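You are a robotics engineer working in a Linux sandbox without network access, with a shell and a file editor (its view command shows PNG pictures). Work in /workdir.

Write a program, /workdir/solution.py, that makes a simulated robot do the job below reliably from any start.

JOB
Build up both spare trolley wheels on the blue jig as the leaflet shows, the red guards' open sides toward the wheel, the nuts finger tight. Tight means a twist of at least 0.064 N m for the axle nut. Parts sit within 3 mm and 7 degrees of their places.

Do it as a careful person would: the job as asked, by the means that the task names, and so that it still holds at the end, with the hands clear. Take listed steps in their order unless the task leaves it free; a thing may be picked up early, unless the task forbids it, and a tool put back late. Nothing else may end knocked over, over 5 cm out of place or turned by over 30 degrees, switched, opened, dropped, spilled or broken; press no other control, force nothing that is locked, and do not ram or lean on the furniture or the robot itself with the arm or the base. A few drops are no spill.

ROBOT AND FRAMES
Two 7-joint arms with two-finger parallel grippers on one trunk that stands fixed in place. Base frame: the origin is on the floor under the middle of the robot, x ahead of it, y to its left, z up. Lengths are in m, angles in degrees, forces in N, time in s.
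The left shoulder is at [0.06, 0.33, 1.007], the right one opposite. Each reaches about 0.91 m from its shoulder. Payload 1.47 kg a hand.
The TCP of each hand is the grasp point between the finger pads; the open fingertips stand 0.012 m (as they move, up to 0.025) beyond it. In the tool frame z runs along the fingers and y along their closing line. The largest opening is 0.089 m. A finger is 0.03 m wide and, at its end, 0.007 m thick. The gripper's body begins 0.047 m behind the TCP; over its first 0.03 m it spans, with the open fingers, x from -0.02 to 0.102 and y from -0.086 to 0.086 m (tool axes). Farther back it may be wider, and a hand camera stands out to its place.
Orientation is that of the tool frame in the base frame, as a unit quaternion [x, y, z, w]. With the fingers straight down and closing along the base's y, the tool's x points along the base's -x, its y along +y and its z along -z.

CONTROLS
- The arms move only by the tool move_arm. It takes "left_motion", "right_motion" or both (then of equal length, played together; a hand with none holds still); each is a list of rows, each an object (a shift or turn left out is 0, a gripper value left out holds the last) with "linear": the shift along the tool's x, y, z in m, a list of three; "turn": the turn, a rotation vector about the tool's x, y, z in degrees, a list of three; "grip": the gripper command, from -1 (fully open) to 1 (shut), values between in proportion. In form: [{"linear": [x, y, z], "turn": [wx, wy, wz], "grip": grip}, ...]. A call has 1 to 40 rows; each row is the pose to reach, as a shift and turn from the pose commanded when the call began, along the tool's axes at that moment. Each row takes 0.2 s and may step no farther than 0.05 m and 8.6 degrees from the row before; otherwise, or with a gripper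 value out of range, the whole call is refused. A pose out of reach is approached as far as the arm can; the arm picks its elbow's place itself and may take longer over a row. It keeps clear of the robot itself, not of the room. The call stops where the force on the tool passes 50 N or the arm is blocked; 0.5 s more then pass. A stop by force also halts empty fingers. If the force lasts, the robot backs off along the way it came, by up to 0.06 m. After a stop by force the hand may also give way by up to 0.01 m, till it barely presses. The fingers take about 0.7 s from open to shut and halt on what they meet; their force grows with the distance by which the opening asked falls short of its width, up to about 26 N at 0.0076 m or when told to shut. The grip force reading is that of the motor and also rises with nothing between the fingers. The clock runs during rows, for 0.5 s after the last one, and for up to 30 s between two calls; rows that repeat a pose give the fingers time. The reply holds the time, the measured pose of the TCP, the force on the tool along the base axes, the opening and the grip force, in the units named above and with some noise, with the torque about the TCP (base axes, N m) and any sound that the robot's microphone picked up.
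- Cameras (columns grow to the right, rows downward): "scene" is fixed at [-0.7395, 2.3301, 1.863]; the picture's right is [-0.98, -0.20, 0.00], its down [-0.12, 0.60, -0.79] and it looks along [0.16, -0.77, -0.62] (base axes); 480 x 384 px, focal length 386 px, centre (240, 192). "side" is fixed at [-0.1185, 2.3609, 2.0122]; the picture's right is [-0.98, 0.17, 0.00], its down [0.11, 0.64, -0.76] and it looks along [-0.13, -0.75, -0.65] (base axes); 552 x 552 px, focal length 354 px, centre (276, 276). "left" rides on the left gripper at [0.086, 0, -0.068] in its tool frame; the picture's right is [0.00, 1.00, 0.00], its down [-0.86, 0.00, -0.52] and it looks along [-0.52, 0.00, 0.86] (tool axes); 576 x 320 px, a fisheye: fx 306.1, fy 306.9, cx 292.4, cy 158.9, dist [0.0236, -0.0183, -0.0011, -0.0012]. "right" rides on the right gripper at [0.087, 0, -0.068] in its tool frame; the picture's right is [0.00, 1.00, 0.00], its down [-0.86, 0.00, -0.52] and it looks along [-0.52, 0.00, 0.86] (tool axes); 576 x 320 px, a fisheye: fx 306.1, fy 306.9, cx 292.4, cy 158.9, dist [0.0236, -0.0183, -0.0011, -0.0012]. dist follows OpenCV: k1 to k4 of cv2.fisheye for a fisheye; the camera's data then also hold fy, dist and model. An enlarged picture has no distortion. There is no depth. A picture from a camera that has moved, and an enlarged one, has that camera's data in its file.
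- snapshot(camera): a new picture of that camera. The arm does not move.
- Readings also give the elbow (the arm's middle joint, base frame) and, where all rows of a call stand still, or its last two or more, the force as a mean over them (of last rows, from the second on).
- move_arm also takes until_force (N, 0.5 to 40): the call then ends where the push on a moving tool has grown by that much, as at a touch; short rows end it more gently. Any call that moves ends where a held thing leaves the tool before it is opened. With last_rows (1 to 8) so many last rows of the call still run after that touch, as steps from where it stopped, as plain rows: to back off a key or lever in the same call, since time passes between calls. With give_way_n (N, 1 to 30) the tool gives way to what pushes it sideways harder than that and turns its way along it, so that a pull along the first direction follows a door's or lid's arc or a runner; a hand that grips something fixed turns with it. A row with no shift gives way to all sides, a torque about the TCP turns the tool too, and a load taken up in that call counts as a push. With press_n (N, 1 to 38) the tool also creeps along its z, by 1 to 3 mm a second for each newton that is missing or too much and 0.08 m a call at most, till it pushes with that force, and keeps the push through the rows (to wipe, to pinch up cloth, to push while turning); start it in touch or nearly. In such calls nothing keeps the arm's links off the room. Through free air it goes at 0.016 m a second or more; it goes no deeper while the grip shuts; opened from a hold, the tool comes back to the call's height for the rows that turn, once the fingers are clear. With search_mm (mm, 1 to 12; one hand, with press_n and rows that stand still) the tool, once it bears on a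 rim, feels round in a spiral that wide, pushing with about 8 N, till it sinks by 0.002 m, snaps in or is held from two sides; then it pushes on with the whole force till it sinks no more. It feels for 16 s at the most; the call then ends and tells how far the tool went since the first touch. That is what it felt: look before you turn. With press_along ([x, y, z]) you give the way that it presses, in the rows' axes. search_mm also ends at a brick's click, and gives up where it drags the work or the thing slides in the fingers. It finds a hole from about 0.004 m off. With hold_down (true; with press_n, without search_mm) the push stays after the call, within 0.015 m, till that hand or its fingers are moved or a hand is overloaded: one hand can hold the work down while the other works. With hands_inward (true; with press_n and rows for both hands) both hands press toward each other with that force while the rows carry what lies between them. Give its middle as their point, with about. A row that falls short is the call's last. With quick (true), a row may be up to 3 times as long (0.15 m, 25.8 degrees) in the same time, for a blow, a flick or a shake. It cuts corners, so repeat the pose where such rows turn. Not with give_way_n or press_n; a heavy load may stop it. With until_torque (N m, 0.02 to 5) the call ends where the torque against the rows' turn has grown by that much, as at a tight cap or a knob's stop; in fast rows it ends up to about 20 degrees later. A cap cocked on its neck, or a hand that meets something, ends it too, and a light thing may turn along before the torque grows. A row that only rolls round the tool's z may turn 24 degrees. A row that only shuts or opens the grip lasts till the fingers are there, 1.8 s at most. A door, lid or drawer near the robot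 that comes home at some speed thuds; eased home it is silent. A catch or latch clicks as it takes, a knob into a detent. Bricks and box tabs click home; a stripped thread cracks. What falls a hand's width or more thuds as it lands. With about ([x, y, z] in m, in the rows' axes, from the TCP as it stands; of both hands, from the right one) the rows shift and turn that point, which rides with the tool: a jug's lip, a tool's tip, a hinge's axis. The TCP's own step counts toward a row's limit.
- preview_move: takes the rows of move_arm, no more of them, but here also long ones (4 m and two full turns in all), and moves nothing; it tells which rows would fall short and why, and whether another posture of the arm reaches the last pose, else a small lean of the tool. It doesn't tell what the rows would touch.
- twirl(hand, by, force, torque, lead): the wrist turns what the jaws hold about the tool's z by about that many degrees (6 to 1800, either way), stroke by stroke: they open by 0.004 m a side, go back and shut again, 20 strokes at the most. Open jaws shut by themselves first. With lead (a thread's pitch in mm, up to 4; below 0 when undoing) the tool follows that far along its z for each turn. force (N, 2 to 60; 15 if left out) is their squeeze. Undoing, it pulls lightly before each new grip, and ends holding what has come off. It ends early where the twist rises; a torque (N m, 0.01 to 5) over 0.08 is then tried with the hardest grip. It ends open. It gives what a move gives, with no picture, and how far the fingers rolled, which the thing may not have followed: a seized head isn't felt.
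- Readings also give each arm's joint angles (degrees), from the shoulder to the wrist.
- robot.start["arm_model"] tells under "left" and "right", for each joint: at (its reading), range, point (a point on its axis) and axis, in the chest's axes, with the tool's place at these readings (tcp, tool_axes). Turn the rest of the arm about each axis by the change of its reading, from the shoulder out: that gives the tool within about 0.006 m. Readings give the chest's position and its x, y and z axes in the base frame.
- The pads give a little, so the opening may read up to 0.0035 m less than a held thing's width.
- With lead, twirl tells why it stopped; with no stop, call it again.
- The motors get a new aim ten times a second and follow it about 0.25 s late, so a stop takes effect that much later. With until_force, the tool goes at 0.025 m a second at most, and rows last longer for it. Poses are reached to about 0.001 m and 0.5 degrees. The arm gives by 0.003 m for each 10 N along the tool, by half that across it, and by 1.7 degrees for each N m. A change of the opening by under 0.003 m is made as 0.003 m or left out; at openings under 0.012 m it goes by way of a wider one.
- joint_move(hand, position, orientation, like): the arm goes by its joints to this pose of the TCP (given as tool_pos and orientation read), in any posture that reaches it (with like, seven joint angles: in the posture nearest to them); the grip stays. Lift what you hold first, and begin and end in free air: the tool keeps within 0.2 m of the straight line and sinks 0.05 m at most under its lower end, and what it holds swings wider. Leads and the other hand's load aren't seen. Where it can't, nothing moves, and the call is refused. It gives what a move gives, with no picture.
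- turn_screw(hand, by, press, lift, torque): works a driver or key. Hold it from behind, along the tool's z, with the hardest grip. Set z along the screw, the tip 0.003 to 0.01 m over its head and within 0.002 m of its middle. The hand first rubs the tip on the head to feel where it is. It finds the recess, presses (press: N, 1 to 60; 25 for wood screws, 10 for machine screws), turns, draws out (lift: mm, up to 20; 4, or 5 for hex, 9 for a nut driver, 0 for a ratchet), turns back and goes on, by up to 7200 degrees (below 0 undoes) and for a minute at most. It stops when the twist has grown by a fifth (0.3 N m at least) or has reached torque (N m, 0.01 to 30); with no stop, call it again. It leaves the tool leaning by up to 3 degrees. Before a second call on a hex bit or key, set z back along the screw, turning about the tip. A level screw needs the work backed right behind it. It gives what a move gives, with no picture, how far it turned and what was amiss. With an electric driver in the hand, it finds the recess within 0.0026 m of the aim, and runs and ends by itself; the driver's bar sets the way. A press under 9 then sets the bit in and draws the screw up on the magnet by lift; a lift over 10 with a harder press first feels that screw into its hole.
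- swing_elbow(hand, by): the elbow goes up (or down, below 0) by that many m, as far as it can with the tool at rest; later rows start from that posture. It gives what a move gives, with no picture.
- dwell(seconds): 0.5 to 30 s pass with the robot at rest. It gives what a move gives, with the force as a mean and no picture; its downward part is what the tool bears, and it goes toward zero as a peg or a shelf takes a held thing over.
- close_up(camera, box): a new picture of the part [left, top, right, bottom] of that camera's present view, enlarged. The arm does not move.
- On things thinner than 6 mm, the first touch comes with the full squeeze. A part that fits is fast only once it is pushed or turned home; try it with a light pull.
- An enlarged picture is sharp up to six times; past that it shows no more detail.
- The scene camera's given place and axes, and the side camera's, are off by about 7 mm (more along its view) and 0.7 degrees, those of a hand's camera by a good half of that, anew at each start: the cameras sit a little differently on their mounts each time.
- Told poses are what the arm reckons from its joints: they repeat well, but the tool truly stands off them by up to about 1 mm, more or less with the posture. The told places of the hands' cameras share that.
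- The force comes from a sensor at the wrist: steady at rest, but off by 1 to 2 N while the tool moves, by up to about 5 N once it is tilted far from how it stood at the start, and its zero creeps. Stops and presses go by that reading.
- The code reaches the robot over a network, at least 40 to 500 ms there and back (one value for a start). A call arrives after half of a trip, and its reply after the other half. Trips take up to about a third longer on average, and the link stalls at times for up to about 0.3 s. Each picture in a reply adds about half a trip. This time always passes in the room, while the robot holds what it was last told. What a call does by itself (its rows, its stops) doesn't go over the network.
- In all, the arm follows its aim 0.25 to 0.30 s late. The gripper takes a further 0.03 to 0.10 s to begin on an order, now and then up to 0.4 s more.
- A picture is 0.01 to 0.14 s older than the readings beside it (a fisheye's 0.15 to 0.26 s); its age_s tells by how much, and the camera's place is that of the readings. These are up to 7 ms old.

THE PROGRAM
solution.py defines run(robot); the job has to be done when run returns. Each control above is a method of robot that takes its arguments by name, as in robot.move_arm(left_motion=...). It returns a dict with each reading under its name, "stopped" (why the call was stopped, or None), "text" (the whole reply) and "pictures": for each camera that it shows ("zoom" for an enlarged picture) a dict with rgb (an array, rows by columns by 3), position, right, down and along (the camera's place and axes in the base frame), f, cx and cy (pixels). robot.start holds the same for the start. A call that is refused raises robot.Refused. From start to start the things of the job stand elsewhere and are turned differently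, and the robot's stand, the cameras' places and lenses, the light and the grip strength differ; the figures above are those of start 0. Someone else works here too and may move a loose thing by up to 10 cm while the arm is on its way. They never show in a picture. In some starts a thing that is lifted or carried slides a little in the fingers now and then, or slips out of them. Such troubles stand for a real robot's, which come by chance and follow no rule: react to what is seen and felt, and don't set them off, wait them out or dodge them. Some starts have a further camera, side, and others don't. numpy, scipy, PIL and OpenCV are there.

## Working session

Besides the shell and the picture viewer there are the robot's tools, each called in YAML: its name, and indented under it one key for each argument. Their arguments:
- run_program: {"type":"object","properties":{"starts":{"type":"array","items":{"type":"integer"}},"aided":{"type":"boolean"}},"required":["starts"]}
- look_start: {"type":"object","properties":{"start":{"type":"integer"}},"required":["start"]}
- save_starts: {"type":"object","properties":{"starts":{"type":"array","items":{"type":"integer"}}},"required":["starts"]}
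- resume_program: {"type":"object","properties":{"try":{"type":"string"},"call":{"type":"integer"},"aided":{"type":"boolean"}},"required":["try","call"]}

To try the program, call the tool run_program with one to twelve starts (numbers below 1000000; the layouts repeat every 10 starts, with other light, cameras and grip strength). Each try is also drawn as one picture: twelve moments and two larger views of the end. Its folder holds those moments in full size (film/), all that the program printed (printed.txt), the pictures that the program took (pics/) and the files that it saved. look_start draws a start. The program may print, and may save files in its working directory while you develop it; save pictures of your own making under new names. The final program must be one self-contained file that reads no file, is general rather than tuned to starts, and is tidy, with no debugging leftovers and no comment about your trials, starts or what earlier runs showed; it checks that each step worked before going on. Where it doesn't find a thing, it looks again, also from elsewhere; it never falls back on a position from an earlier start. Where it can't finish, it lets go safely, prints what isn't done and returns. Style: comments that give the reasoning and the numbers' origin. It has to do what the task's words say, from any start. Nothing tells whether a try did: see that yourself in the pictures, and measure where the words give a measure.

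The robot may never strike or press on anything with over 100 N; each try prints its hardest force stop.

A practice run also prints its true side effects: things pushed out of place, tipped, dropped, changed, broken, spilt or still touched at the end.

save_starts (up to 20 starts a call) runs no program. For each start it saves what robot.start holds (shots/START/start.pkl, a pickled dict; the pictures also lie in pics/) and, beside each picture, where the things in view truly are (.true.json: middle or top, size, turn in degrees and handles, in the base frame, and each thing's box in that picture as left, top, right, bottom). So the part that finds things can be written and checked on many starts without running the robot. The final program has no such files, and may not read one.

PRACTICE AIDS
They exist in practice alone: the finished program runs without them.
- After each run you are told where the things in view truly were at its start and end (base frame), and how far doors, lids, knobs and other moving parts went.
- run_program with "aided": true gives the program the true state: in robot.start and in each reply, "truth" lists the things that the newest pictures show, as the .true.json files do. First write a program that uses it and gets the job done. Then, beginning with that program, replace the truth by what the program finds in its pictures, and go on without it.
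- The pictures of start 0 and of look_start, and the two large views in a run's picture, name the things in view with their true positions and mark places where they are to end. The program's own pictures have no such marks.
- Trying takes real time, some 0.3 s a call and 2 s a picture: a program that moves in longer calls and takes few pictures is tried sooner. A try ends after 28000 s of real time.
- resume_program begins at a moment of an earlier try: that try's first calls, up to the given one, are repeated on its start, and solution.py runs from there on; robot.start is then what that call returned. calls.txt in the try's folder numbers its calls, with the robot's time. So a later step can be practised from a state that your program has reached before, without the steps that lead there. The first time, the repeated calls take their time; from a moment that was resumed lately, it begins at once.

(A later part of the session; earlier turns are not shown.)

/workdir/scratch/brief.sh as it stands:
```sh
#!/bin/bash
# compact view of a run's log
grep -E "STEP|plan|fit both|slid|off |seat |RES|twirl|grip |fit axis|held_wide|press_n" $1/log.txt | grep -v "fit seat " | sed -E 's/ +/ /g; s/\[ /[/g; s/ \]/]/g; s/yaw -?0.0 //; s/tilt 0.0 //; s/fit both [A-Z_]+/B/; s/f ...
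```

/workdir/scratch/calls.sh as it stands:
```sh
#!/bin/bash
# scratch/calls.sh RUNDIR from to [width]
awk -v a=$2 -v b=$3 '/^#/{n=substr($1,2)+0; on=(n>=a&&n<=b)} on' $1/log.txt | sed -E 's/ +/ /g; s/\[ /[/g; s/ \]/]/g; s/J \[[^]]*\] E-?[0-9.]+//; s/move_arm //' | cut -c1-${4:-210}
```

```bash
cd /workdir; scratch/brief.sh runs/026_start60 900 | cut -c1-900; grep -n "truth axle bolt" runs/026_start60/log.txt
```

```text
STEP bolt left | plan left turn -2 lean -0 awk 0; end turn -25 lean -0 jig [0. 0. 48.2] | B [608.16 -129.37 742.51] yaw 37.6 sup 0.47  | plan left turn -2 lean 2 awk 2; end turn -25 lean 2 jig [-0.8 0. 48.2] | A [686.74 29.37 754.9] yaw 29.4 sup 0.57 | slid [0.04 -0.75 0.45] [-0.5 -0.5 0.3] | off [0.28 -0.45 8.52] | off [0.58 -0.15 0.62] to go 0.6 | off [0.58 -0.15 0.62] to go 0.6 | off [0.58 -0.15 0.62] to go 0.6 | seat BOLT_END [-0.32 0.05 -0.03] 0.29 [0.62, 0.81] | seat SOCKET [-0.16 -0.06 -0.41] 0.29 [0.54, 0.59] |
STEP bolt right | plan right turn 1 lean -0 awk 0; end turn 20 lean -0 jig [0. 0. 48.2] | B [563.3 -357.97 739.77] yaw 47.2 sup 0.53  | plan right turn 0 lean -0 awk 0; end turn 20 lean -0 jig [0. 0. 48.2] | A [685.99 -100. 752.95] yaw 29.9 sup 0.53 | slid [0.11 0.65 0.27] [-0.1 -0.3 0.] | off [-0.22 0.16 8.03] | off [-0.02 -0.04 -0.27] to go -0.3 | off [-0.02 -0.04 -0.27] to go -0.3 | off [-0.02 -0.04 -0.27] to go -0.3 | seat BOLT_END [0.42 0.33 0.54] 0.13 [0.68, 0.82] | seat SOCKET [0.48 0.44 0.67] 0.31 [0.5, 0.6] |
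STEP lower guard left | plan left turn 1 lean 0 awk 0; end turn 0 lean 0 jig [0. 0. 24.1] | B [617.23 172.76 759.09] sup 0.53  | plan left turn 1 lean 0 awk 0; end turn 0 lean 0 jig [-0. 0. 24.1] | A [687.25 30.06 761.05] sup 0.81 | slid [-0.44 -0.49 0.11] [0.1 0.2 -0.] | off [0.73 -0.02 46.05] | off [0.29 -0.11 5.25] to go 0.2 | off [0.29 -0.11 5.25] to go 0.2 | off [0.29 -0.11 5.25] to go 0.2 | seat GUARD_UP [0.74 -0.45 0.17] 0.24 [0.71, 0.77] | seat BOLT_END [0.25 -0.15 0.07] 0.23 [0.73, 0.71] |
STEP lower guard right | plan left turn -2 lean 12 awk 12; end turn 0 lean 12 jig [-8.1 0. 24.1] | B [597.44 256.79 759.01] sup 0.44  | plan left turn -2 lean 12 awk 12; end turn 0 lean 12 jig [-8.1 0. 24.1] | A [686.85 -100.39 758.99] sup 0.38 | slid [0.14 -0.63 0.1] [-0. 0.2 -0.] | off [-0.74 -0.28 46.28] | off [0.01 -0.2 7.18] to go 2.2 | off [-0.01 -0.35 7.08] to go 2.1 | off [-0.01 -0.35 7.08] to go 2.1 | seat GUARD_UP [0.48 0.09 0.35] 0.7 [0.71, 0.77] | seat BOLT_END [0.6 0.47 0.81] 0.72 [0.69, 0.77] |
STEP lower bearing left | plan right turn -0 lean 2 awk 2; end turn 0 lean 2 jig [-0.1 0. 27.2] | B [628.5 -225.35 757.02] sup 0.51  | plan right turn -0 lean 2 awk 2; end turn 0 lean 2 jig [-0.1 0. 27.2] | A [686.76 30.29 760.79] sup 0.38 | slid [0.61 0.21 -0.11] [0.1 -0.2 0.] | off [0.65 -0.1 46.4] | off [0.45 0.3 13.1] to go -0.3 | off [0.45 0.3 13.1] to go -0.3 | off [0.45 0.3 13.1] to go -0.3 | seat BEARING [-1.33 0.76 -1.46] 0.13 [0.55, 0.71] | seat BOLT_END [-1.17 0.72 -1.46] 0.17 [0.72, 0.69] |
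STEP lower bearing right | plan right turn 1 lean -0 awk 0; end turn 0 lean -0 jig [0. 0. 27.2] | B [658.49 -390.85 757.56] sup 0.45  | plan right turn 1 lean -0 awk 0; end turn 0 lean -0 jig [0. 0. 27.2] | A [686. -100.33 758.95] sup 0.76 | slid [0. 0.65 0.13] [-0.1 -0.1 -0.] | off [-0.45 0.31 47.05] | off [-0.15 0.11 12.15] to go -0.3 | off [-0.15 0.11 12.15] to go -0.3 | off [-0.15 0.11 12.15] to go -0.3 | seat BEARING [-0.06 0.25 0.53] 0.14 [0.56, 0.74] | seat BOLT_END [-0.02 0.32 0.64] 0.12 [0.71, 0.68] |
STEP spacer left | plan right turn -0 lean 4 awk 4; end turn 0 lean 4 jig [-0.2 0. 27.6] | B [695.47 -270.28 757.32] sup 0.65  | plan right turn -0 lean 4 awk 4; end turn 0 lean 4 jig [-0.2 0. 27.6] | A [686.47 30.57 760.59] sup 0.56 | slid [-0.05 0.38 0.12] [0.1 -0.2 0.] | off [0.53 -0.52 45.86] | off [0.07 -0.03 14.86] to go -0.1 | off [0.07 -0.03 14.86] to go -0.1 | off [0.07 -0.03 14.86] to go -0.1 | seat SPACER [-1.42 -0.01 -1.76] 0.37 [0.54, 0.62] | seat BOLT_END [-1.16 0.42 -1.97] 0.37 [0.72, 0.72] |
STEP spacer right | plan right turn -0 lean 0 awk 0; end turn 0 lean -0 jig [0. 0. 27.6] | B [685.86 -214.82 757.78] sup 0.66  | plan right turn -0 lean -0 awk 0; end turn 0 lean -0 jig [0. 0. 27.6] | A [685.84 -100.2 758.87] sup 0.68 | slid [0.11 0.44 0.49] [-0. -0.1 -0.] | off [0.27 -0.28 46.43] | off [0.07 -0.08 14.93] to go -0.1 | off [0.07 -0.08 14.93] to go -0.1 | off [0.07 -0.08 14.93] to go -0.1 | seat SPACER [0.1 -0.01 0.5] 0.24 [0.53, 0.57] | seat BOLT_END [0.14 0.24 0.38] 0.24 [0.71, 0.73] |
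STEP wheel left | plan left turn 2 lean 26 awk 26; end turn 0 lean 26 jig [-19.2 0. 40.7] | B [812.44 30.01 742.23] sup 0.47  | plan left turn 2 lean 26 awk 26; end turn 0 lean 26 jig [-19.2 -0. 40.7] | A [687.59 30.01 761.14] sup 0.69 | slid [-0.24 -0.86 0.39] [-0.1 0.3 -0.1] | off [0.06 -0.5 46.45] | off [-0.24 -0.2 8.35] to go 0.3 | off [-0.24 -0.2 8.35] to go 0.3 | off [-0.24 -0.2 8.35] to go 0.3 | seat WHEEL [0.29 -0.84 0.99] 0.16 [0.61, 0.66] | seat BOLT_END [0.58 -0.24 1.16] 0.15 [0.69, 0.54] |
STEP wheel right | plan left turn 0 lean 42 awk 42; end turn 0 lean 42 jig [-24.5 -0. 37.9] | B [906.42 173.97 742.16] sup 0.51  | plan left turn 0 lean 42 awk 42; end turn 0 lean 42 jig [-24.5 0. 37.9] | A [687.9 -100.99 758.93] sup 0.35 |RES trouble wheel right its place on the jig can't be seen 306 |
STEP wheel right | plan right turn 1 lean 0 awk 0; end turn 0 lean 0 jig [0. 0. 42.4] | B [567.64 -119.12 739.24] yaw -31.2 tilt 0.2 sup 0.47  | plan right turn 1 lean 0 awk 0; end turn 0 lean 0 jig [-0. 0. 42.4] | A [685.7 -100.14 759.] sup 0.74 | slid [-0.35 0.56 0.3] [0. -0.4 0.] | off [0.01 0.58 46.67] | off [-0.29 -0.32 7.77] to go -0.2 | off [-0.29 -0.32 7.77] to go -0.2 | off [-0.29 -0.32 7.77] to go -0.2 | seat WHEEL [-0.42 -0.22 -0.64] 1.12 [0.63, 0.66] | A [685.81 -100.19 759.04] sup 0.68 |RES press wheel -0.5 [-0.5 0. 4.1] |
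STEP upper bearing left | plan right turn 1 lean 4 awk 4; end turn 0 lean 4 jig [-0.2 0. 27.7] | B [648.82 -335.58 757.94] sup 0.42  | plan right turn 1 lean 4 awk 4; end turn 0 lean 4 jig [-0.2 0. 27.7] | A [686.61 30.24 760.56] sup 0.67 | slid [-0.09 0.17 0.19] [-0.1 0. -0.] | off [0.05 0.19 47.01] | off [0.35 -0.11 30.31] to go -0.1 | off [0.35 -0.11 30.31] to go -0.1 | off [0.35 -0.11 30.31] to go -0.1 | seat BEARING [-1.03 0.16 3.91] 0.07 [0.38, 0.72] | seat BOLT_END [-0.79 0.57 -0.89] 0.17 [0.65, 0.61] | A [686.67 30.13 760.87] sup 0.44 |RES press upper bearing -2.4 [0.2 0.5 1.] |RES trouble upper bearing left it is not in its place 363 |
STEP upper bearing left | seat BEARING [-1.47 -0.24 -2.11] 0.3 [0.56, 0.49] | seat BOLT_END [-1.13 0.22 -1.78] 0.16 [0.6, 0.71] |
STEP upper bearing right | plan right turn 0 lean -0 awk 0; end turn 0 lean -0 jig [0. 0. 27.7] | B [638.5 -280.43 757.06] sup 0.60  | plan right turn 0 lean -0 awk 0; end turn 0 lean -0 jig [0. 0. 27.7] | A [686.14 -99.79 758.94] sup 0.73 | slid [0.06 0.23 -0.43] [-0. -0.3 -0.] | off [-0.15 0.15 46.12] | off [0.15 0.15 31.12] to go 0.3 | off [0.15 0.15 31.12] to go 0.3 | off [0.15 0.15 31.12] to go 0.3 | seat BEARING [-0. 0.53 0.27] 0.3 [0.57, 0.75] | seat BOLT_END [0.2 0.29 0.28] 0.3 [0.57, 0.68] |
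STEP upper guard left | plan left turn 0 lean 0 awk 0; end turn 0 lean 0 jig [0. 0. 24.6] | B [680.96 276.23 752.75] sup 0.46  | plan left turn -0 lean 0 awk 0; end turn 0 lean 0 jig [0. 0. 24.6] | A [687.55 29.86 761.07] sup 0.66 | slid [0.25 -0.43 0.14] [-0.3 0.2 0.] | off [0.38 0.42 46.88] | off [-0.72 -0.18 30.38] to go -0.1 | off [-0.72 -0.18 30.38] to go -0.1 | off [-0.72 -0.18 30.38] to go -0.1 | seat GUARD_DOWN [-0.01 -0.26 0.08] 0.03 [0.72, 0.8] | seat BOLT_END [0.05 -0.04 0.07] 0.02 [0.66, 0.7] |
STEP upper guard right | plan left turn 2 lean 12 awk 12; end turn 0 lean 12 jig [-8.2 0. 24.5] | B [700.83 192.72 753.26] sup 0.44  | plan left turn 2 lean 12 awk 12; end turn 0 lean 12 jig [-8.2 -0. 24.5] | A [687.02 -99.81 759.] sup 0.43 | slid [-0.47 -0.94 -0.33] [0.4 0.2 0.1] | off [-0.62 -0.18 46.2] | off [-0.22 0.12 32.5] to go 0.5 | off [-0.22 0.12 32.5] to go 0.5 | off [-0.22 0.12 32.5] to go 0.5 | seat GUARD_DOWN [1.13 0.18 1.82] 0.08 [0.66, 0.8] | seat BOLT_END [0.98 0.2 1.89] 0.09 [0.66, 0.73] |
STEP nut left | plan right turn -17 lean 1 awk 3; end turn 0 lean 1 jig [-0. 0. 27.] | B [716.01 -380.67 758.21] yaw 10.0 sup 0.48  | plan right turn -16 lean 1 awk 3; end turn 0 lean 1 jig [-0. 0. 27.] | A [686.38 30.17 760.47] sup 0.64 | slid [-0.29 0.42 -0.03] [-0.3 -0.2 0.1] | off [0.25 0.05 46.] |RES trouble nut left it does not meet the bolt 458 |
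STEP nut left | plan right turn -1 lean 2 awk 2; end turn 0 lean 1 jig [-0. 0. 27.] |RES trouble nut left it is not as it was seen 467 |
STEP nut left | plan right turn 1 lean 0 awk 1; end turn 0 lean 1 jig [-0. 0. 27.] | A [689.64 31.06 760.94] sup 0.11 |RES trouble nut left its place on the jig can't be seen 484 |
STEP nut left | plan right turn -0 lean 2 awk 2; end turn 0 lean 1 jig [-0. 0. 27.] |RES trouble nut left it is not as it was seen 493 |
STEP nut left | plan right turn 0 lean 0 awk 2; end turn 0 lean 1 jig [-0.1 0. 27.] | A [689.5 30.87 760.93] sup 0.16 |RES trouble nut left its place on the jig can't be seen 510 |
STEP nut left | plan right turn 0 lean 0 awk 1; end turn 0 lean 1 jig [-0. 0. 27.] |RES trouble nut left it is not as it was seen 519 |
STEP nut left | plan right turn -1 lean 0 awk 2; end turn 0 lean 1 jig [-0.1 0. 27.] | A [689.66 30.47 760.95] sup 0.11 |RES trouble nut left its place on the jig can't be seen 536 |
STEP nut left | plan right turn -0 lean 0 awk 1; end turn 0 lean 1 jig [-0. 0. 27.] | B [556.86 -121.71 739.94] yaw 51.9 tilt 0.7 sup 0.54  | plan right turn -1 lean 0 awk 1; end turn 0 lean 1 jig [-0. 0. 27.] | A [689.34 30.9 760.91] sup 0.13 |RES trouble nut left its place on the jig can't be seen 553 |
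STEP nut left | plan right turn 0 lean 1 awk 2; end turn 0 lean 1 jig [-0. 0. 27.] | B [562.6 -118.86 739.59] yaw 52.4 tilt 0.3 sup 0.66  | plan right turn -0 lean 1 awk 2; end turn 0 lean 1 jig [-0. 0. 27.] | A [689.48 30.96 760.94] sup 0.14 |RES trouble nut left its place on the jig can't be seen 570 |
STEP nut left | plan right turn 0 lean 1 awk 1; end turn 0 lean 1 jig [-0. 0. 27.] | B [561.16 -120.24 740.37] yaw 52.7 tilt 0.2 sup 0.50  | plan right turn -0 lean 1 awk 1; end turn 0 lean 1 jig [-0. 0. 27.] | A [689.8 31.05 760.93] sup 0.14 |RES trouble nut left its place on the jig can't be seen 587 |
1:      truth axle bolt [ 0.605 -0.129  0.761] tilt 0 yaw -22.0
8:      truth axle bolt [ 0.562 -0.358  0.761] tilt 0 yaw -72.0
129:      truth axle bolt [ 0.606 -0.128  0.761] tilt 0 yaw -22.0
131:      truth axle bolt [ 0.606 -0.128  0.776] tilt 0 yaw -22.0
133:      truth axle bolt [0.642 0.083 0.793] tilt 0 yaw -31.0
138:      truth axle bolt [0.685 0.03  0.789] tilt 0 yaw -30.0
141:      truth axle bolt [0.685 0.03  0.781] tilt 0 yaw -30.0
169:      truth axle bolt [ 0.562 -0.358  0.775] tilt 0 yaw -72.0
171:      truth axle bolt [ 0.633 -0.144  0.794] tilt 0 yaw -30.0
176:      truth axle bolt [ 0.685 -0.1    0.789] tilt 0 yaw -30.0
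179:      truth axle bolt [ 0.685 -0.1    0.781] tilt 0 yaw -30.0
299:      truth axle bolt [0.686 0.03  0.781] tilt 2 yaw -30.0
570:      truth axle bolt [0.685 0.03  0.781] tilt 1 yaw -30.0
769:      truth axle bolt [ 0.571 -0.11   0.762] tilt 22 yaw -39.0
778:      truth axle bolt [ 0.571 -0.111  0.762] tilt 21 yaw -39.0
787:      truth axle bolt [ 0.577 -0.108  0.761] tilt 0 yaw -36.0
820:      truth axle bolt [ 0.577 -0.108  0.761] tilt 1 yaw -36.0
829:      truth axle bolt [ 0.577 -0.108  0.776] tilt 1 yaw -36.0
838:      truth axle bolt [ 0.611 -0.013  0.799] tilt 31 yaw -37.0
849:      truth axle bolt [ 0.549 -0.124  0.762] tilt 21 yaw -40.0
858:      truth axle bolt [ 0.549 -0.125  0.762] tilt 21 yaw -40.0
867:      truth axle bolt [ 0.543 -0.127  0.761] tilt 0 yaw -38.0
902:      truth axle bolt [ 0.543 -0.127  0.775] tilt 0 yaw -38.0
911:      truth axle bolt [ 0.612 -0.013  0.8  ] tilt 33 yaw -38.0
923:      truth axle bolt [ 0.55  -0.123  0.762] tilt 20 yaw -37.0
932:      truth axle bolt [ 0.551 -0.123  0.762] tilt 20 yaw -37.0
940:      truth axle bolt [ 0.545 -0.125  0.761] tilt 0 yaw -36.0
974:      truth axle bolt [ 0.545 -0.125  0.775] tilt 0 yaw -36.0
983:      truth axle bolt [ 0.576 -0.043  0.761] tilt 0 yaw -53.0
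1028:      truth axle bolt [ 0.56  -0.057  0.761] tilt 0 yaw -92.0
1037:      truth axle bolt [ 0.56  -0.056  0.762] tilt 10 yaw -91.0
1046:      truth axle bolt [ 0.559 -0.05   0.762] tilt 10 yaw -93.0
1055:      truth axle bolt [ 0.56  -0.047  0.761] tilt 0 yaw -93.0
1083:      truth axle bolt [ 0.559 -0.047  0.761] tilt 0 yaw -93.0
1112:      truth axle bolt [ 0.556 -0.05   0.761] tilt 0 yaw -99.0
```

```bash
cd /workdir; scratch/calls.sh runs/026_start60 340 372 200 | grep -v "fit seat"; echo ......; scratch/calls.sh runs/026_start60 448 484 200
```

```text
#340 t798 right [0.6114, -0.3355, 0.8269] F [0.4, 0.5, -0.2] op 0.0312 g 0.1  
 fit first BEARING [648.38 -335.63 758.] yaw 0.0 tilt 0.0 sup 0.66 d097
#342 t802 right [0.6467, -0.3355, 0.802] F [0.3, 0.6, 0.0] op 0.0312 g 0.0  
 fit second BEARING [648.83 -335.59 757.95] yaw 0.0 tilt 0.0 sup 0.60 d098
 fit both BEARING [648.82 -335.58 757.94] yaw 0.0 tilt 0.0 sup 0.42 
 plan right turn 1 lean 4 awk 4; end turn 0 lean 4 jig [-0.2 0. 27.7]
#344 t807 right [0.6472, -0.3356, 0.7947] F [0.2, 0.6, 0.0] op 0.0312 g 0.0  
#345 t808 right {'until_force': 6} [0.647, -0.3352, 0.7848] F [0.1, 0.6, -0.1] op 0.0312 g 0.1  
 truth ball bearing [0.647 -0.335 0.762] tilt 0 yaw 10.0
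#346 t810 right [0.647, -0.3355, 0.7857] F [0.4, 0.5, -0.2] op 0.0216 g 24.1  
 truth ball bearing [0.647 -0.336 0.775] tilt 0 yaw 10.0
#347 t811 right {'until_force': 15} [0.6471, -0.3357, 0.7993] F [0.3, 0.4, -0.2] op 0.0216 g 23.6  
 truth ball bearing [0.628 -0.005 0.817] tilt 0 yaw 40.0
#348 t819 right [0.6279, -0.0049, 0.8409] F [0.3, 0.8, 0.0] op 0.0216 g 24.0  
 fit axis BOLT_END [686.61 30.24 760.56] yaw 0.0 tilt 0.0 sup 0.67 d099
 fit held BEARING [629.56 -4.16 812.94] yaw 29.5 tilt 0.1 sup 0.60 d100
 slid [-0.09 0.17 0.19] [-0.1 0. -0.]
 truth ball bearing [0.686 0.03 0.812] tilt 0 yaw 40.0
#351 t822 right [0.685, 0.0297, 0.8359] F [0.5, 0.5, 0.1] op 0.0216 g 23.4  
 off [0.05 0.19 47.01]
 truth axle bolt [0.685 0.03 0.781] tilt 1 yaw -30.0
 truth ball bearing [0.685 0.03 0.771] tilt 1 yaw 26.0
 truth spare wheel [0.685 0.029 0.78] tilt 1 yaw -124.0
 truth thread guard [0.686 0.03 0.769] tilt 1 yaw 3.0
 truth ball bearing [0.686 0.029 0.795] tilt 0 yaw 40.0
 truth brass spacer [0.685 0.029 0.78] tilt 1 yaw 29.0
#352 t826 right {'until_force': 6} [0.6853, 0.0294, 0.8192] F [0.1, 0.8, -0.2] op 0.0216 g 24.1  
 off [0.35 -0.11 30.31] to go -0.1
 off [0.35 -0.11 30.31] to go -0.1
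 off [0.35 -0.11 30.31] to go -0.1
 truth ball bearing [0.685 0.03 0.793] tilt 4 yaw 38.0
#353 t827 right [0.6853, 0.0294, 0.8192] F [0.3, 0.7, 0.0] op 0.0316 g 0.0  
#354 t828 right [0.686, 0.0284, 0.8499] F [0.5, 0.6, -0.4] op 0.0316 g 0.1  
#355 t830 right [0.6872, 0.0296, 0.8507] F [0.4, 0.5, 0.0] op 0.0888 g 0.0  
#357 t831 right [0.638, 0.0011, 0.8501] F [0.3, 0.5, -0.1] op 0.0888 g 0.0  
 seat BEARING [-1.03 0.16 3.91] 0.07 [0.38, 0.72]
 seat BOLT_END [-0.79 0.57 -0.89] 0.17 [0.65, 0.61]
#359 t836 right [0.6286, -0.0041, 0.8343] F [0.2, 0.4, 0.0] op 0.0112 g 0.1  
 fit axis BOLT_END [686.67 30.13 760.87] yaw 0.0 tilt 0.0 sup 0.44 d105
#361 t838 right [0.6864, 0.03, 0.8344] F [0.4, 0.6, 0.1] op 0.0112 g 0.1  
 truth ball bearing [0.685 0.03 0.788] tilt 0 yaw 37.0
#362 t842 right {'until_force': 12} [0.6866, 0.0299, 0.8159] F [0.2, 0.5, 1.0] op 0.0112 g 0.0  
RES press upper bearing -2.4 [0.2 0.5 1.]
#363 t843 right [0.6865, 0.0295, 0.8502] F [0.1, 0.5, 0.2] op 0.0112 g 0.0  
RES trouble upper bearing left it is not in its place 363
#364 t844 right [0.6848, 0.0286, 0.8751] F [0.4, 0.5, 0.0] op 0.0112 g 0.0  right hand out of reach, approached as far as the arm can: row 2 (row 2: the arm is stretched; short by 0.025 m and 0.0 degr
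STEP upper bearing left
#365 t849 right [0.5592, -0.3293, 1.0197] F [0.3, 0.6, 0.0] op 0.0112 g 0.2  
#366 t850 joint_move right [0.5597, -0.3303, 1.0196] F [0.4, 0.5, -0.1] op 0.0112 g 0.0  
#367 t853 left [0.6431, 0.0996, 0.8789] F [-0.1, -1.2, -0.6] op 0.0888 g 0.1  
#369 t856 left [0.6423, -0.0403, 0.8793] F [-0.1, -1.3, -0.6] op 0.0888 g 0.1  
 fit tile BEARING [687.58 29.66 785.8] yaw 0.1 tilt 1.4 sup 0.54 d106
 fit tile BEARING [677.99 12.55 740.15] yaw -0.9 tilt 17.7 sup 0.16 d106
 fit tile BEARING [684.53 14.25 745.] yaw 0.2 tilt 13.2 sup 0.15 d106
#371 t864 left [0.6432, -0.0399, 0.8793] F [-0.4, -1.3, -0.7] op 0.0888 g 0.1  
......
#448 t1013 right [0.7149, -0.3807, 0.8023] F [0.4, 0.6, -0.2] op 0.0224 g 0.1  
 fit second NUT [716.01 -380.67 758.21] yaw 10.0 tilt 0.0 sup 0.91 d137
 fit both NUT [716.01 -380.67 758.21] yaw 10.0 tilt 0.0 sup 0.48 
 plan right turn -16 lean 1 awk 3; end turn 0 lean 1 jig [-0. 0. 27.]
#450 t1015 right [0.7162, -0.3806, 0.7934] F [0.4, 0.5, -0.2] op 0.0224 g 0.0  
#451 t1016 right {'until_force': 6} [0.7157, -0.3805, 0.7851] F [0.4, 0.6, -0.1] op 0.0224 g 0.1  
#452 t1018 right [0.7157, -0.3805, 0.7851] F [0.6, 0.7, -0.1] op 0.0128 g 24.1  
 truth axle nut [0.714 -0.38 0.775] tilt 0 yaw 10.0
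#453 t1019 right {'until_force': 15} [0.7151, -0.3804, 0.7992] F [0.3, 0.5, -0.4] op 0.0128 g 23.9  
 truth axle nut [0.628 -0.005 0.815] tilt 0 yaw 60.0
#454 t1026 right [0.6289, -0.0043, 0.8383] F [0.2, 0.5, 0.0] op 0.0128 g 23.7  
 fit axis BOLT_END [686.38 30.17 760.47] yaw 0.0 tilt 0.0 sup 0.64 d138
 fit held NUT [629.12 -4.63 811.43] yaw 59.6 tilt 0.4 sup 0.70 d139
 slid [-0.29 0.42 -0.03] [-0.3 -0.2 0.1]
 truth axle nut [0.685 0.03 0.81] tilt 0 yaw 60.0
#457 t1029 right [0.6864, 0.0306, 0.8338] F [0.4, 0.4, -0.2] op 0.0128 g 23.8  
 off [0.25 0.05 46.]
 truth brass spacer [0.685 0.029 0.78] tilt 0 yaw 29.0
 truth axle nut [0.685 0.03 0.804] tilt 0 yaw 60.0
#458 t1032 right {'until_force': 3} [0.6861, 0.0309, 0.8279] F [-0.3, 0.3, 2.7] op 0.0128 g 23.9  
RES trouble nut left it does not meet the bolt 458
 truth axle bolt [0.571 -0.11 0.762] tilt 22 yaw -39.0
 truth thread guard [0.566 -0.114 0.774] tilt 171 yaw -36.0
 truth ball bearing [0.573 -0.109 0.754] tilt 21 yaw -3.0
 truth spare wheel [0.57 -0.111 0.764] tilt 17 yaw -155.0
 truth thread guard [0.575 -0.108 0.752] tilt 16 yaw -1.0
 truth ball bearing [0.568 -0.113 0.772] tilt 18 yaw 10.0
 truth brass spacer [0.571 -0.111 0.762] tilt 21 yaw 1.0
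 truth axle nut [0.564 -0.115 0.783] tilt 22 yaw 53.0
#459 t1037 right [0.5643, -0.1153, 0.805] F [-2.3, 1.5, 20.5] op 0.0132 g 23.8  
 truth axle bolt [0.571 -0.111 0.762] tilt 21 yaw -39.0
 truth thread guard [0.567 -0.114 0.774] tilt 170 yaw -36.0
 truth ball bearing [0.574 -0.109 0.754] tilt 20 yaw -5.0
 truth spare wheel [0.571 -0.111 0.763] tilt 17 yaw -156.0
 truth thread guard [0.575 -0.108 0.752] tilt 17 yaw -2.0
 truth ball bearing [0.568 -0.113 0.772] tilt 17 yaw 9.0
 truth brass spacer [0.571 -0.111 0.762] tilt 20 yaw -1.0
 truth axle nut [0.564 -0.115 0.784] tilt 21 yaw 53.0
#460 t1038 right {'until_force': 4} [0.5648, -0.115, 0.8048] F [0.0, 0.3, 1.0] op 0.0132 g 24.0  stopped in row 3 (right hand): the force on the tool changed by as much as was asked; the commanded pos
 truth axle bolt [0.577 -0.108 0.761] tilt 0 yaw -36.0
 truth thread guard [0.577 -0.108 0.771] tilt 180 yaw -35.0
 truth ball bearing [0.577 -0.108 0.752] tilt 0 yaw -5.0
 truth spare wheel [0.576 -0.108 0.76] tilt 0 yaw -156.0
 truth thread guard [0.577 -0.108 0.75] tilt 0 yaw 1.0
 truth ball bearing [0.577 -0.108 0.769] tilt 0 yaw 10.0
 truth brass spacer [0.577 -0.108 0.76] tilt 0 yaw -1.0
 truth axle nut [0.577 -0.108 0.785] tilt 0 yaw 54.0
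#461 t1039 right [0.5646, -0.1151, 0.8038] F [0.6, 0.4, 0.0] op 0.0224 g 0.0  
#462 t1040 right [0.5651, -0.1153, 0.8507] F [0.5, 0.5, -0.2] op 0.0224 g 0.1  
#463 t1042 right [0.565, -0.1162, 0.9] F [0.5, 0.4, -0.4] op 0.0224 g 0.1  
STEP nut left
 plan right turn -1 lean 2 awk 2; end turn 0 lean 1 jig [-0. 0. 27.]
#464 t1044 right [0.5606, -0.3302, 1.0202] F [0.7, 0.7, 0.3] op 0.0224 g 0.0  
#465 t1045 joint_move right [0.5601, -0.3305, 1.0201] F [0.8, 0.7, -0.1] op 0.0224 g 0.1  
#466 t1048 right [0.5317, -0.1293, 0.8114] F [0.5, 0.6, 0.0] op 0.0224 g 0.2  
 fit first NUT [564.18 -110.57 734.53] yaw 41.2 tilt 0.9 sup 0.26 d140
RES trouble nut left it is not as it was seen 467
#468 t1051 right [0.5315, -0.1291, 0.8998] F [0.4, 0.4, -0.4] op 0.0224 g 0.1  
STEP nut left
#469 t1052 right [0.5596, -0.1852, 0.8974] F [0.4, 0.6, -0.1] op 0.0888 g 0.0  
#471 t1055 right [0.5594, -0.0453, 0.8971] F [0.3, 0.3, 0.0] op 0.0888 g 0.1  
 fit tile NUT [577.84 -107.72 781.19] yaw -6.1 tilt 1.8 sup 0.78 d141
 fit tile NUT [577.84 -107.72 781.19] yaw 53.9 tilt 1.8 sup 0.78 d141
 fit tile NUT [577.84 -107.72 781.19] yaw -6.1 tilt 1.8 sup 0.78 d141
#473 t1060 right [0.5681, -0.038, 0.8951] F [0.4, 0.2, 0.0] op 0.0888 g 0.0  
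#475 t1063 right [0.5674, -0.1778, 0.8949] F [0.6, 0.5, 0.1] op 0.0888 g 0.0  
 fit hunt NUT [577.92 -107.58 781.13] yaw -6.2 tilt 0.8 sup 0.76 d142
 plan right turn 1 lean 0 awk 1; end turn 0 lean 1 jig [-0. 0. 27.]
#477 t1067 right [0.5593, -0.3298, 1.0207] F [0.5, 0.7, -0.1] op 0.0888 g 0.0  
#478 t1068 joint_move right [0.5594, -0.3296, 1.0204] F [0.4, 0.6, -0.1] op 0.0888 g 0.1  
#479 t1071 right [0.5782, -0.1072, 0.8165] F [0.4, 0.5, 0.1] op 0.0228 g 0.1  
#480 t1072 right {'until_force': 6} [0.578, -0.1075, 0.808] F [0.5, 0.5, 0.3] op 0.0228 g 0.0  
 truth axle bolt [0.577 -0.108 0.761] tilt 1 yaw -36.0
 truth thread guard [0.577 -0.108 0.771] tilt 179 yaw -35.0
 truth ball bearing [0.577 -0.108 0.752] tilt 1 yaw -5.0
 truth spare wheel [0.576 -0.108 0.76] tilt 1 yaw -156.0
 truth thread guard [0.577 -0.108 0.75] tilt 1 yaw 1.0
 truth ball bearing [0.577 -0.108 0.769] tilt 1 yaw 10.0
 truth brass spacer [0.577 -0.108 0.76] tilt 1 yaw -1.0
 truth axle nut [0.577 -0.108 0.785] tilt 1 yaw 54.0
#481 t1074 right [0.578, -0.1076, 0.8081] F [0.5, 0.6, 0.3] op 0.0128 g 23.7  
 truth axle bolt [0.577 -0.108 0.776] tilt 1 yaw -36.0
 truth thread guard [0.577 -0.108 0.785] tilt 179 yaw -35.0
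 truth ball bearing [0.577 -0.108 0.766] tilt 1 yaw -5.0
 truth spare wheel [0.576 -0.108 0.774] tilt 1 yaw -156.0
 truth thread guard [0.577 -0.108 0.764] tilt 1 yaw 1.0
 truth ball bearing [0.577 -0.108 0.783] tilt 1 yaw 10.0
 truth brass spacer [0.577 -0.108 0.774] tilt 1 yaw -1.0
 truth axle nut [0.577 -0.108 0.799] tilt 1 yaw 54.0
#482 t1075 right {'until_force': 15} [0.5782, -0.1076, 0.8222] F [0.4, 0.4, -2.0] op 0.0128 g 24.0  
 truth axle bolt [0.611 -0.013 0.799] tilt 31 yaw -37.0
 truth thread guard [0.615 -0.011 0.808] tilt 149 yaw -86.0
 truth ball bearing [0.607 -0.015 0.791] tilt 31 yaw -86.0
 truth spare wheel [0.611 -0.013 0.798] tilt 31 yaw 119.0
 truth thread guard [0.606 -0.016 0.789] tilt 31 yaw -20.0
 truth ball bearing [0.614 -0.011 0.806] tilt 31 yaw -64.0
 truth brass spacer [0.611 -0.013 0.798] tilt 31 yaw -81.0
 truth axle nut [0.622 -0.007 0.82] tilt 31 yaw 63.0
#483 t1079 right [0.6278, -0.0037, 0.8394] F [0.6, 0.6, -2.0] op 0.0132 g 24.4  
 fit axis BOLT_END [689.64 31.06 760.94] yaw -0.0 tilt 0.0 sup 0.11 d143
RES trouble nut left its place on the jig can't be seen 484
 truth axle bolt [0.549 -0.124 0.762] tilt 21 yaw -40.0
 truth thread guard [0.553 -0.122 0.772] tilt 165 yaw -10.0
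 truth ball bearing [0.546 -0.125 0.753] tilt 17 yaw -11.0
 truth spare wheel [0.549 -0.124 0.762] tilt 15 yaw -163.0
 truth thread guard [0.545 -0.125 0.752] tilt 16 yaw -9.0
 truth ball bearing [0.551 -0.123 0.77] tilt 15 yaw 16.0
 truth brass spacer [0.549 -0.124 0.762] tilt 17 yaw -8.0
 truth axle nut [0.557 -0.121 0.784] tilt 22 yaw 54.0
```

```bash
cd /workdir; for s in 61 62 68; do echo == $s; grep -E "STEP spacer|seat|RES|fit hunt" runs/026_start$s/log.txt | awk '/STEP spacer/{on=1} on' | head -30 | cut -c1-150; done
```

```text
== 61
STEP spacer left
   fit seat SPACER [684.33  30.53 775.32] yaw 29.7 tilt 0.8 sup 0.57 d067
   fit seat SPACER [684.54  30.57 785.31] yaw 29.7 tilt 0.1 sup 0.38 d068
   seat SPACER [-2.36 -0.77 -4.43] 0.16 [0.57, 0.38]
   fit seat BOLT_END [685.12  31.03 761.78] yaw 0.0 tilt 0.2 sup 0.74 d069
   fit seat BOLT_END [684.24  30.44 760.84] yaw -0.0 tilt 0.2 sup 0.72 d070
   seat BOLT_END [-0.13  0.36 -0.07] 0.02 [0.74, 0.72]
RES trouble spacer left it is not in its place 250
STEP spacer left
   fit hunt SPACER [684.69  30.32 775.29] yaw -0.0 tilt 0.4 sup 0.54 d072
   fit seat SPACER [684.16  30.55 775.37] yaw 29.7 tilt 0.9 sup 0.56 d073
   fit seat SPACER [684.68  30.48 776.31] yaw 29.7 tilt 0.1 sup 0.52 d074
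   seat SPACER [0.17 0.5  0.59] 0.25 [0.56, 0.52]
   fit seat BOLT_END [684.75  30.89 761.6 ] yaw -0.0 tilt 0.3 sup 0.72 d075
   fit seat BOLT_END [684.38  30.45 760.94] yaw 0.0 tilt 0.2 sup 0.73 d076
   seat BOLT_END [0.03 0.41 0.42] 0.26 [0.72, 0.73]
STEP spacer right
   fit seat SPACER [684.85 -99.48 775.82] yaw 29.9 tilt 0.6 sup 0.56 d081
   fit seat SPACER [684.48 -99.52 775.58] yaw 29.9 tilt 0.7 sup 0.56 d082
   seat SPACER [0.22 0.14 0.04] 0.17 [0.56, 0.56]
   fit seat BOLT_END [685.62 -99.13 762.13] yaw -0.0 tilt 0.1 sup 0.72 d083
   fit seat BOLT_END [684.38 -99.66 760.46] yaw 0.0 tilt 0.2 sup 0.81 d084
   seat BOLT_END [-0.04  0.07 -0.01] 0.15 [0.72, 0.81]
   fit seat WHEEL [684.43  30.11 768.42] yaw 29.7 tilt 0.1 sup 0.63 d089
   fit seat WHEEL [684.16  30.15 768.38] yaw 29.7 tilt 0.5 sup 0.67 d090
   seat WHEEL [-0.01  0.06  0.15] 0.09 [0.63, 0.67]
   fit seat BOLT_END [685.51  29.67 762.67] yaw 0.0 tilt 0.8 sup 0.67 d091
   fit seat BOLT_END [684.69  29.99 761.91] yaw 0.0 tilt 0.3 sup 0.53 d092
   seat BOLT_END [ 0.23 -0.06  0.35] 0.11 [0.67, 0.53]
RES trouble wheel right it is not as it was seen 315
== 62
STEP spacer left
   fit seat SPACER [686.23  29.33 773.81] yaw 29.1 tilt 0.8 sup 0.57 d069
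   fit seat SPACER [686.33  28.57 783.42] yaw 29.1 tilt 0.5 sup 0.39 d070
   seat SPACER [-2.74 -2.4  -7.1 ] 0.58 [0.57, 0.39]
   fit seat BOLT_END [686.85  29.86 759.94] yaw 0.0 tilt 0.1 sup 0.73 d071
   fit seat BOLT_END [685.98  28.63 759.1 ] yaw -0.0 tilt 0.1 sup 0.77 d072
   seat BOLT_END [-0.6  -1.   -2.49] 0.72 [0.73, 0.77]
RES trouble spacer left it is not in its place 253
STEP spacer left
   fit hunt SPACER [687.16  29.58 775.45] yaw -0.0 tilt 0.4 sup 0.62 d074
   fit seat SPACER [686.19  29.28 774.04] yaw 29.1 tilt 0.8 sup 0.58 d075
   fit seat SPACER [686.13  29.09 773.79] yaw 29.1 tilt 0.2 sup 0.57 d076
   seat SPACER [-0.12 -0.68 -1.49] 0.13 [0.58, 0.57]
   fit seat BOLT_END [686.8   29.81 760.13] yaw 0.0 tilt 0.1 sup 0.74 d077
   fit seat BOLT_END [685.8   29.17 758.48] yaw -0.0 tilt 0.1 sup 0.72 d078
   seat BOLT_END [-0.36 -0.55 -1.54] 0.12 [0.74, 0.72]
STEP spacer right
   fit seat SPACER [ 686.17 -100.65  774.47] yaw 29.1 tilt 0.7 sup 0.55 d083
   fit seat SPACER [ 685.63 -100.74  774.19] yaw 29.1 tilt 0.6 sup 0.64 d084
   seat SPACER [ 0.11 -0.23 -0.42] 0.16 [0.55, 0.64]
   fit seat BOLT_END [ 686.44 -100.31  759.89] yaw -0.0 tilt 0.3 sup 0.73 d085
   fit seat BOLT_END [ 685.83 -100.4   759.21] yaw 0.0 tilt 0.2 sup 0.77 d086
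   seat BOLT_END [ 0.05  0.05 -0.51] 0.17 [0.73, 0.77]
   fit seat WHEEL [685.68  29.23 766.12] yaw 29.1 tilt 0.0 sup 0.67 d091
   fit seat WHEEL [685.16  28.68 765.65] yaw 29.1 tilt 0.5 sup 0.75 d092
   seat WHEEL [-0.98 -1.03 -2.85] 0.28 [0.67, 0.75]
   fit seat BOLT_END [686.83  30.19 760.02] yaw 0.0 tilt 0.2 sup 0.74 d093
   fit seat BOLT_END [685.93  29.11 759.68] yaw 0.0 tilt 0.1 sup 0.51 d094
   seat BOLT_END [-0.77 -0.75 -2.52] 0.31 [0.74, 0.51]
   fit seat WHEEL [ 686.48 -100.89  767.87] yaw 29.1 tilt 0.4 sup 0.68 d099
== 68
STEP spacer left
   fit seat SPACER [684.1   30.69 774.5 ] yaw 30.5 tilt 0.5 sup 0.54 d069
   fit seat SPACER [684.08  31.02 783.84] yaw 30.5 tilt 0.1 sup 0.38 d070
   seat SPACER [-1.83 -0.29 -4.29] 0.7 [0.54, 0.38]
   fit seat BOLT_END [684.95  31.17 760.93] yaw 0.0 tilt 0.2 sup 0.72 d071
   fit seat BOLT_END [683.87  30.85 759.62] yaw -0.0 tilt 0.2 sup 0.69 d072
   seat BOLT_END [ 0.39  0.64 -0.09] 0.37 [0.72, 0.69]
RES trouble spacer left it is not in its place 252
STEP spacer left
   fit hunt SPACER [684.2   30.18 775.04] yaw 0.0 tilt 0.3 sup 0.41 d074
   fit hunt SPACER [683.41  29.99 775.73] yaw 0.0 tilt 0.6 sup 0.42 d076
   fit hunt SPACER [683.79  28.53 777.47] yaw 1.0 tilt 12.1 sup 0.38 d078
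   fit hunt SPACER [683.79  29.45 775.39] yaw -0.1 tilt 3.2 sup 0.43 d080
   fit seat SPACER [684.37  30.81 784.33] yaw 30.5 tilt 0.1 sup 0.55 d117
   fit seat SPACER [684.49  31.12 785.27] yaw 30.5 tilt 0.4 sup 0.70 d118
   seat SPACER [0.79 0.79 9.92] 0.19 [0.55, 0.7]
   fit seat BOLT_END [684.71  31.   760.2 ] yaw 0.0 tilt 0.2 sup 0.68 d119
   fit seat BOLT_END [685.03  30.96 760.5 ] yaw -0.0 tilt 0.8 sup 0.79 d120
   seat BOLT_END [ 0.63  0.62 -0.29] 0.19 [0.68, 0.79]
RES trouble spacer left it is not in its place 389
STEP spacer left
   fit hunt SPACER [683.17  31.02 786.76] yaw 0.1 tilt 9.6 sup 0.37 d122
   fit hunt SPACER [683.76  30.16 784.71] yaw -0.0 tilt 0.4 sup 0.68 d124
   fit seat SPACER [684.7   30.85 784.81] yaw 30.5 tilt 0.2 sup 0.55 d125
   fit seat SPACER [684.49  31.32 785.41] yaw 30.5 tilt 0.3 sup 0.70 d126
   seat SPACER [ 0.89  0.87 10.11] 0.52 [0.55, 0.7]
   fit seat BOLT_END [684.81  30.89 760.21] yaw 0.0 tilt 0.2 sup 0.69 d127
   fit seat BOLT_END [685.01  31.15 760.56] yaw -0.0 tilt 0.8 sup 0.79 d128
   seat BOLT_END [ 0.71  0.69 -0.19] 0.51 [0.69, 0.79]
   fit seat SPACER [683.57  30.07 784.92] yaw 30.5 tilt 0.3 sup 0.63 d131
```

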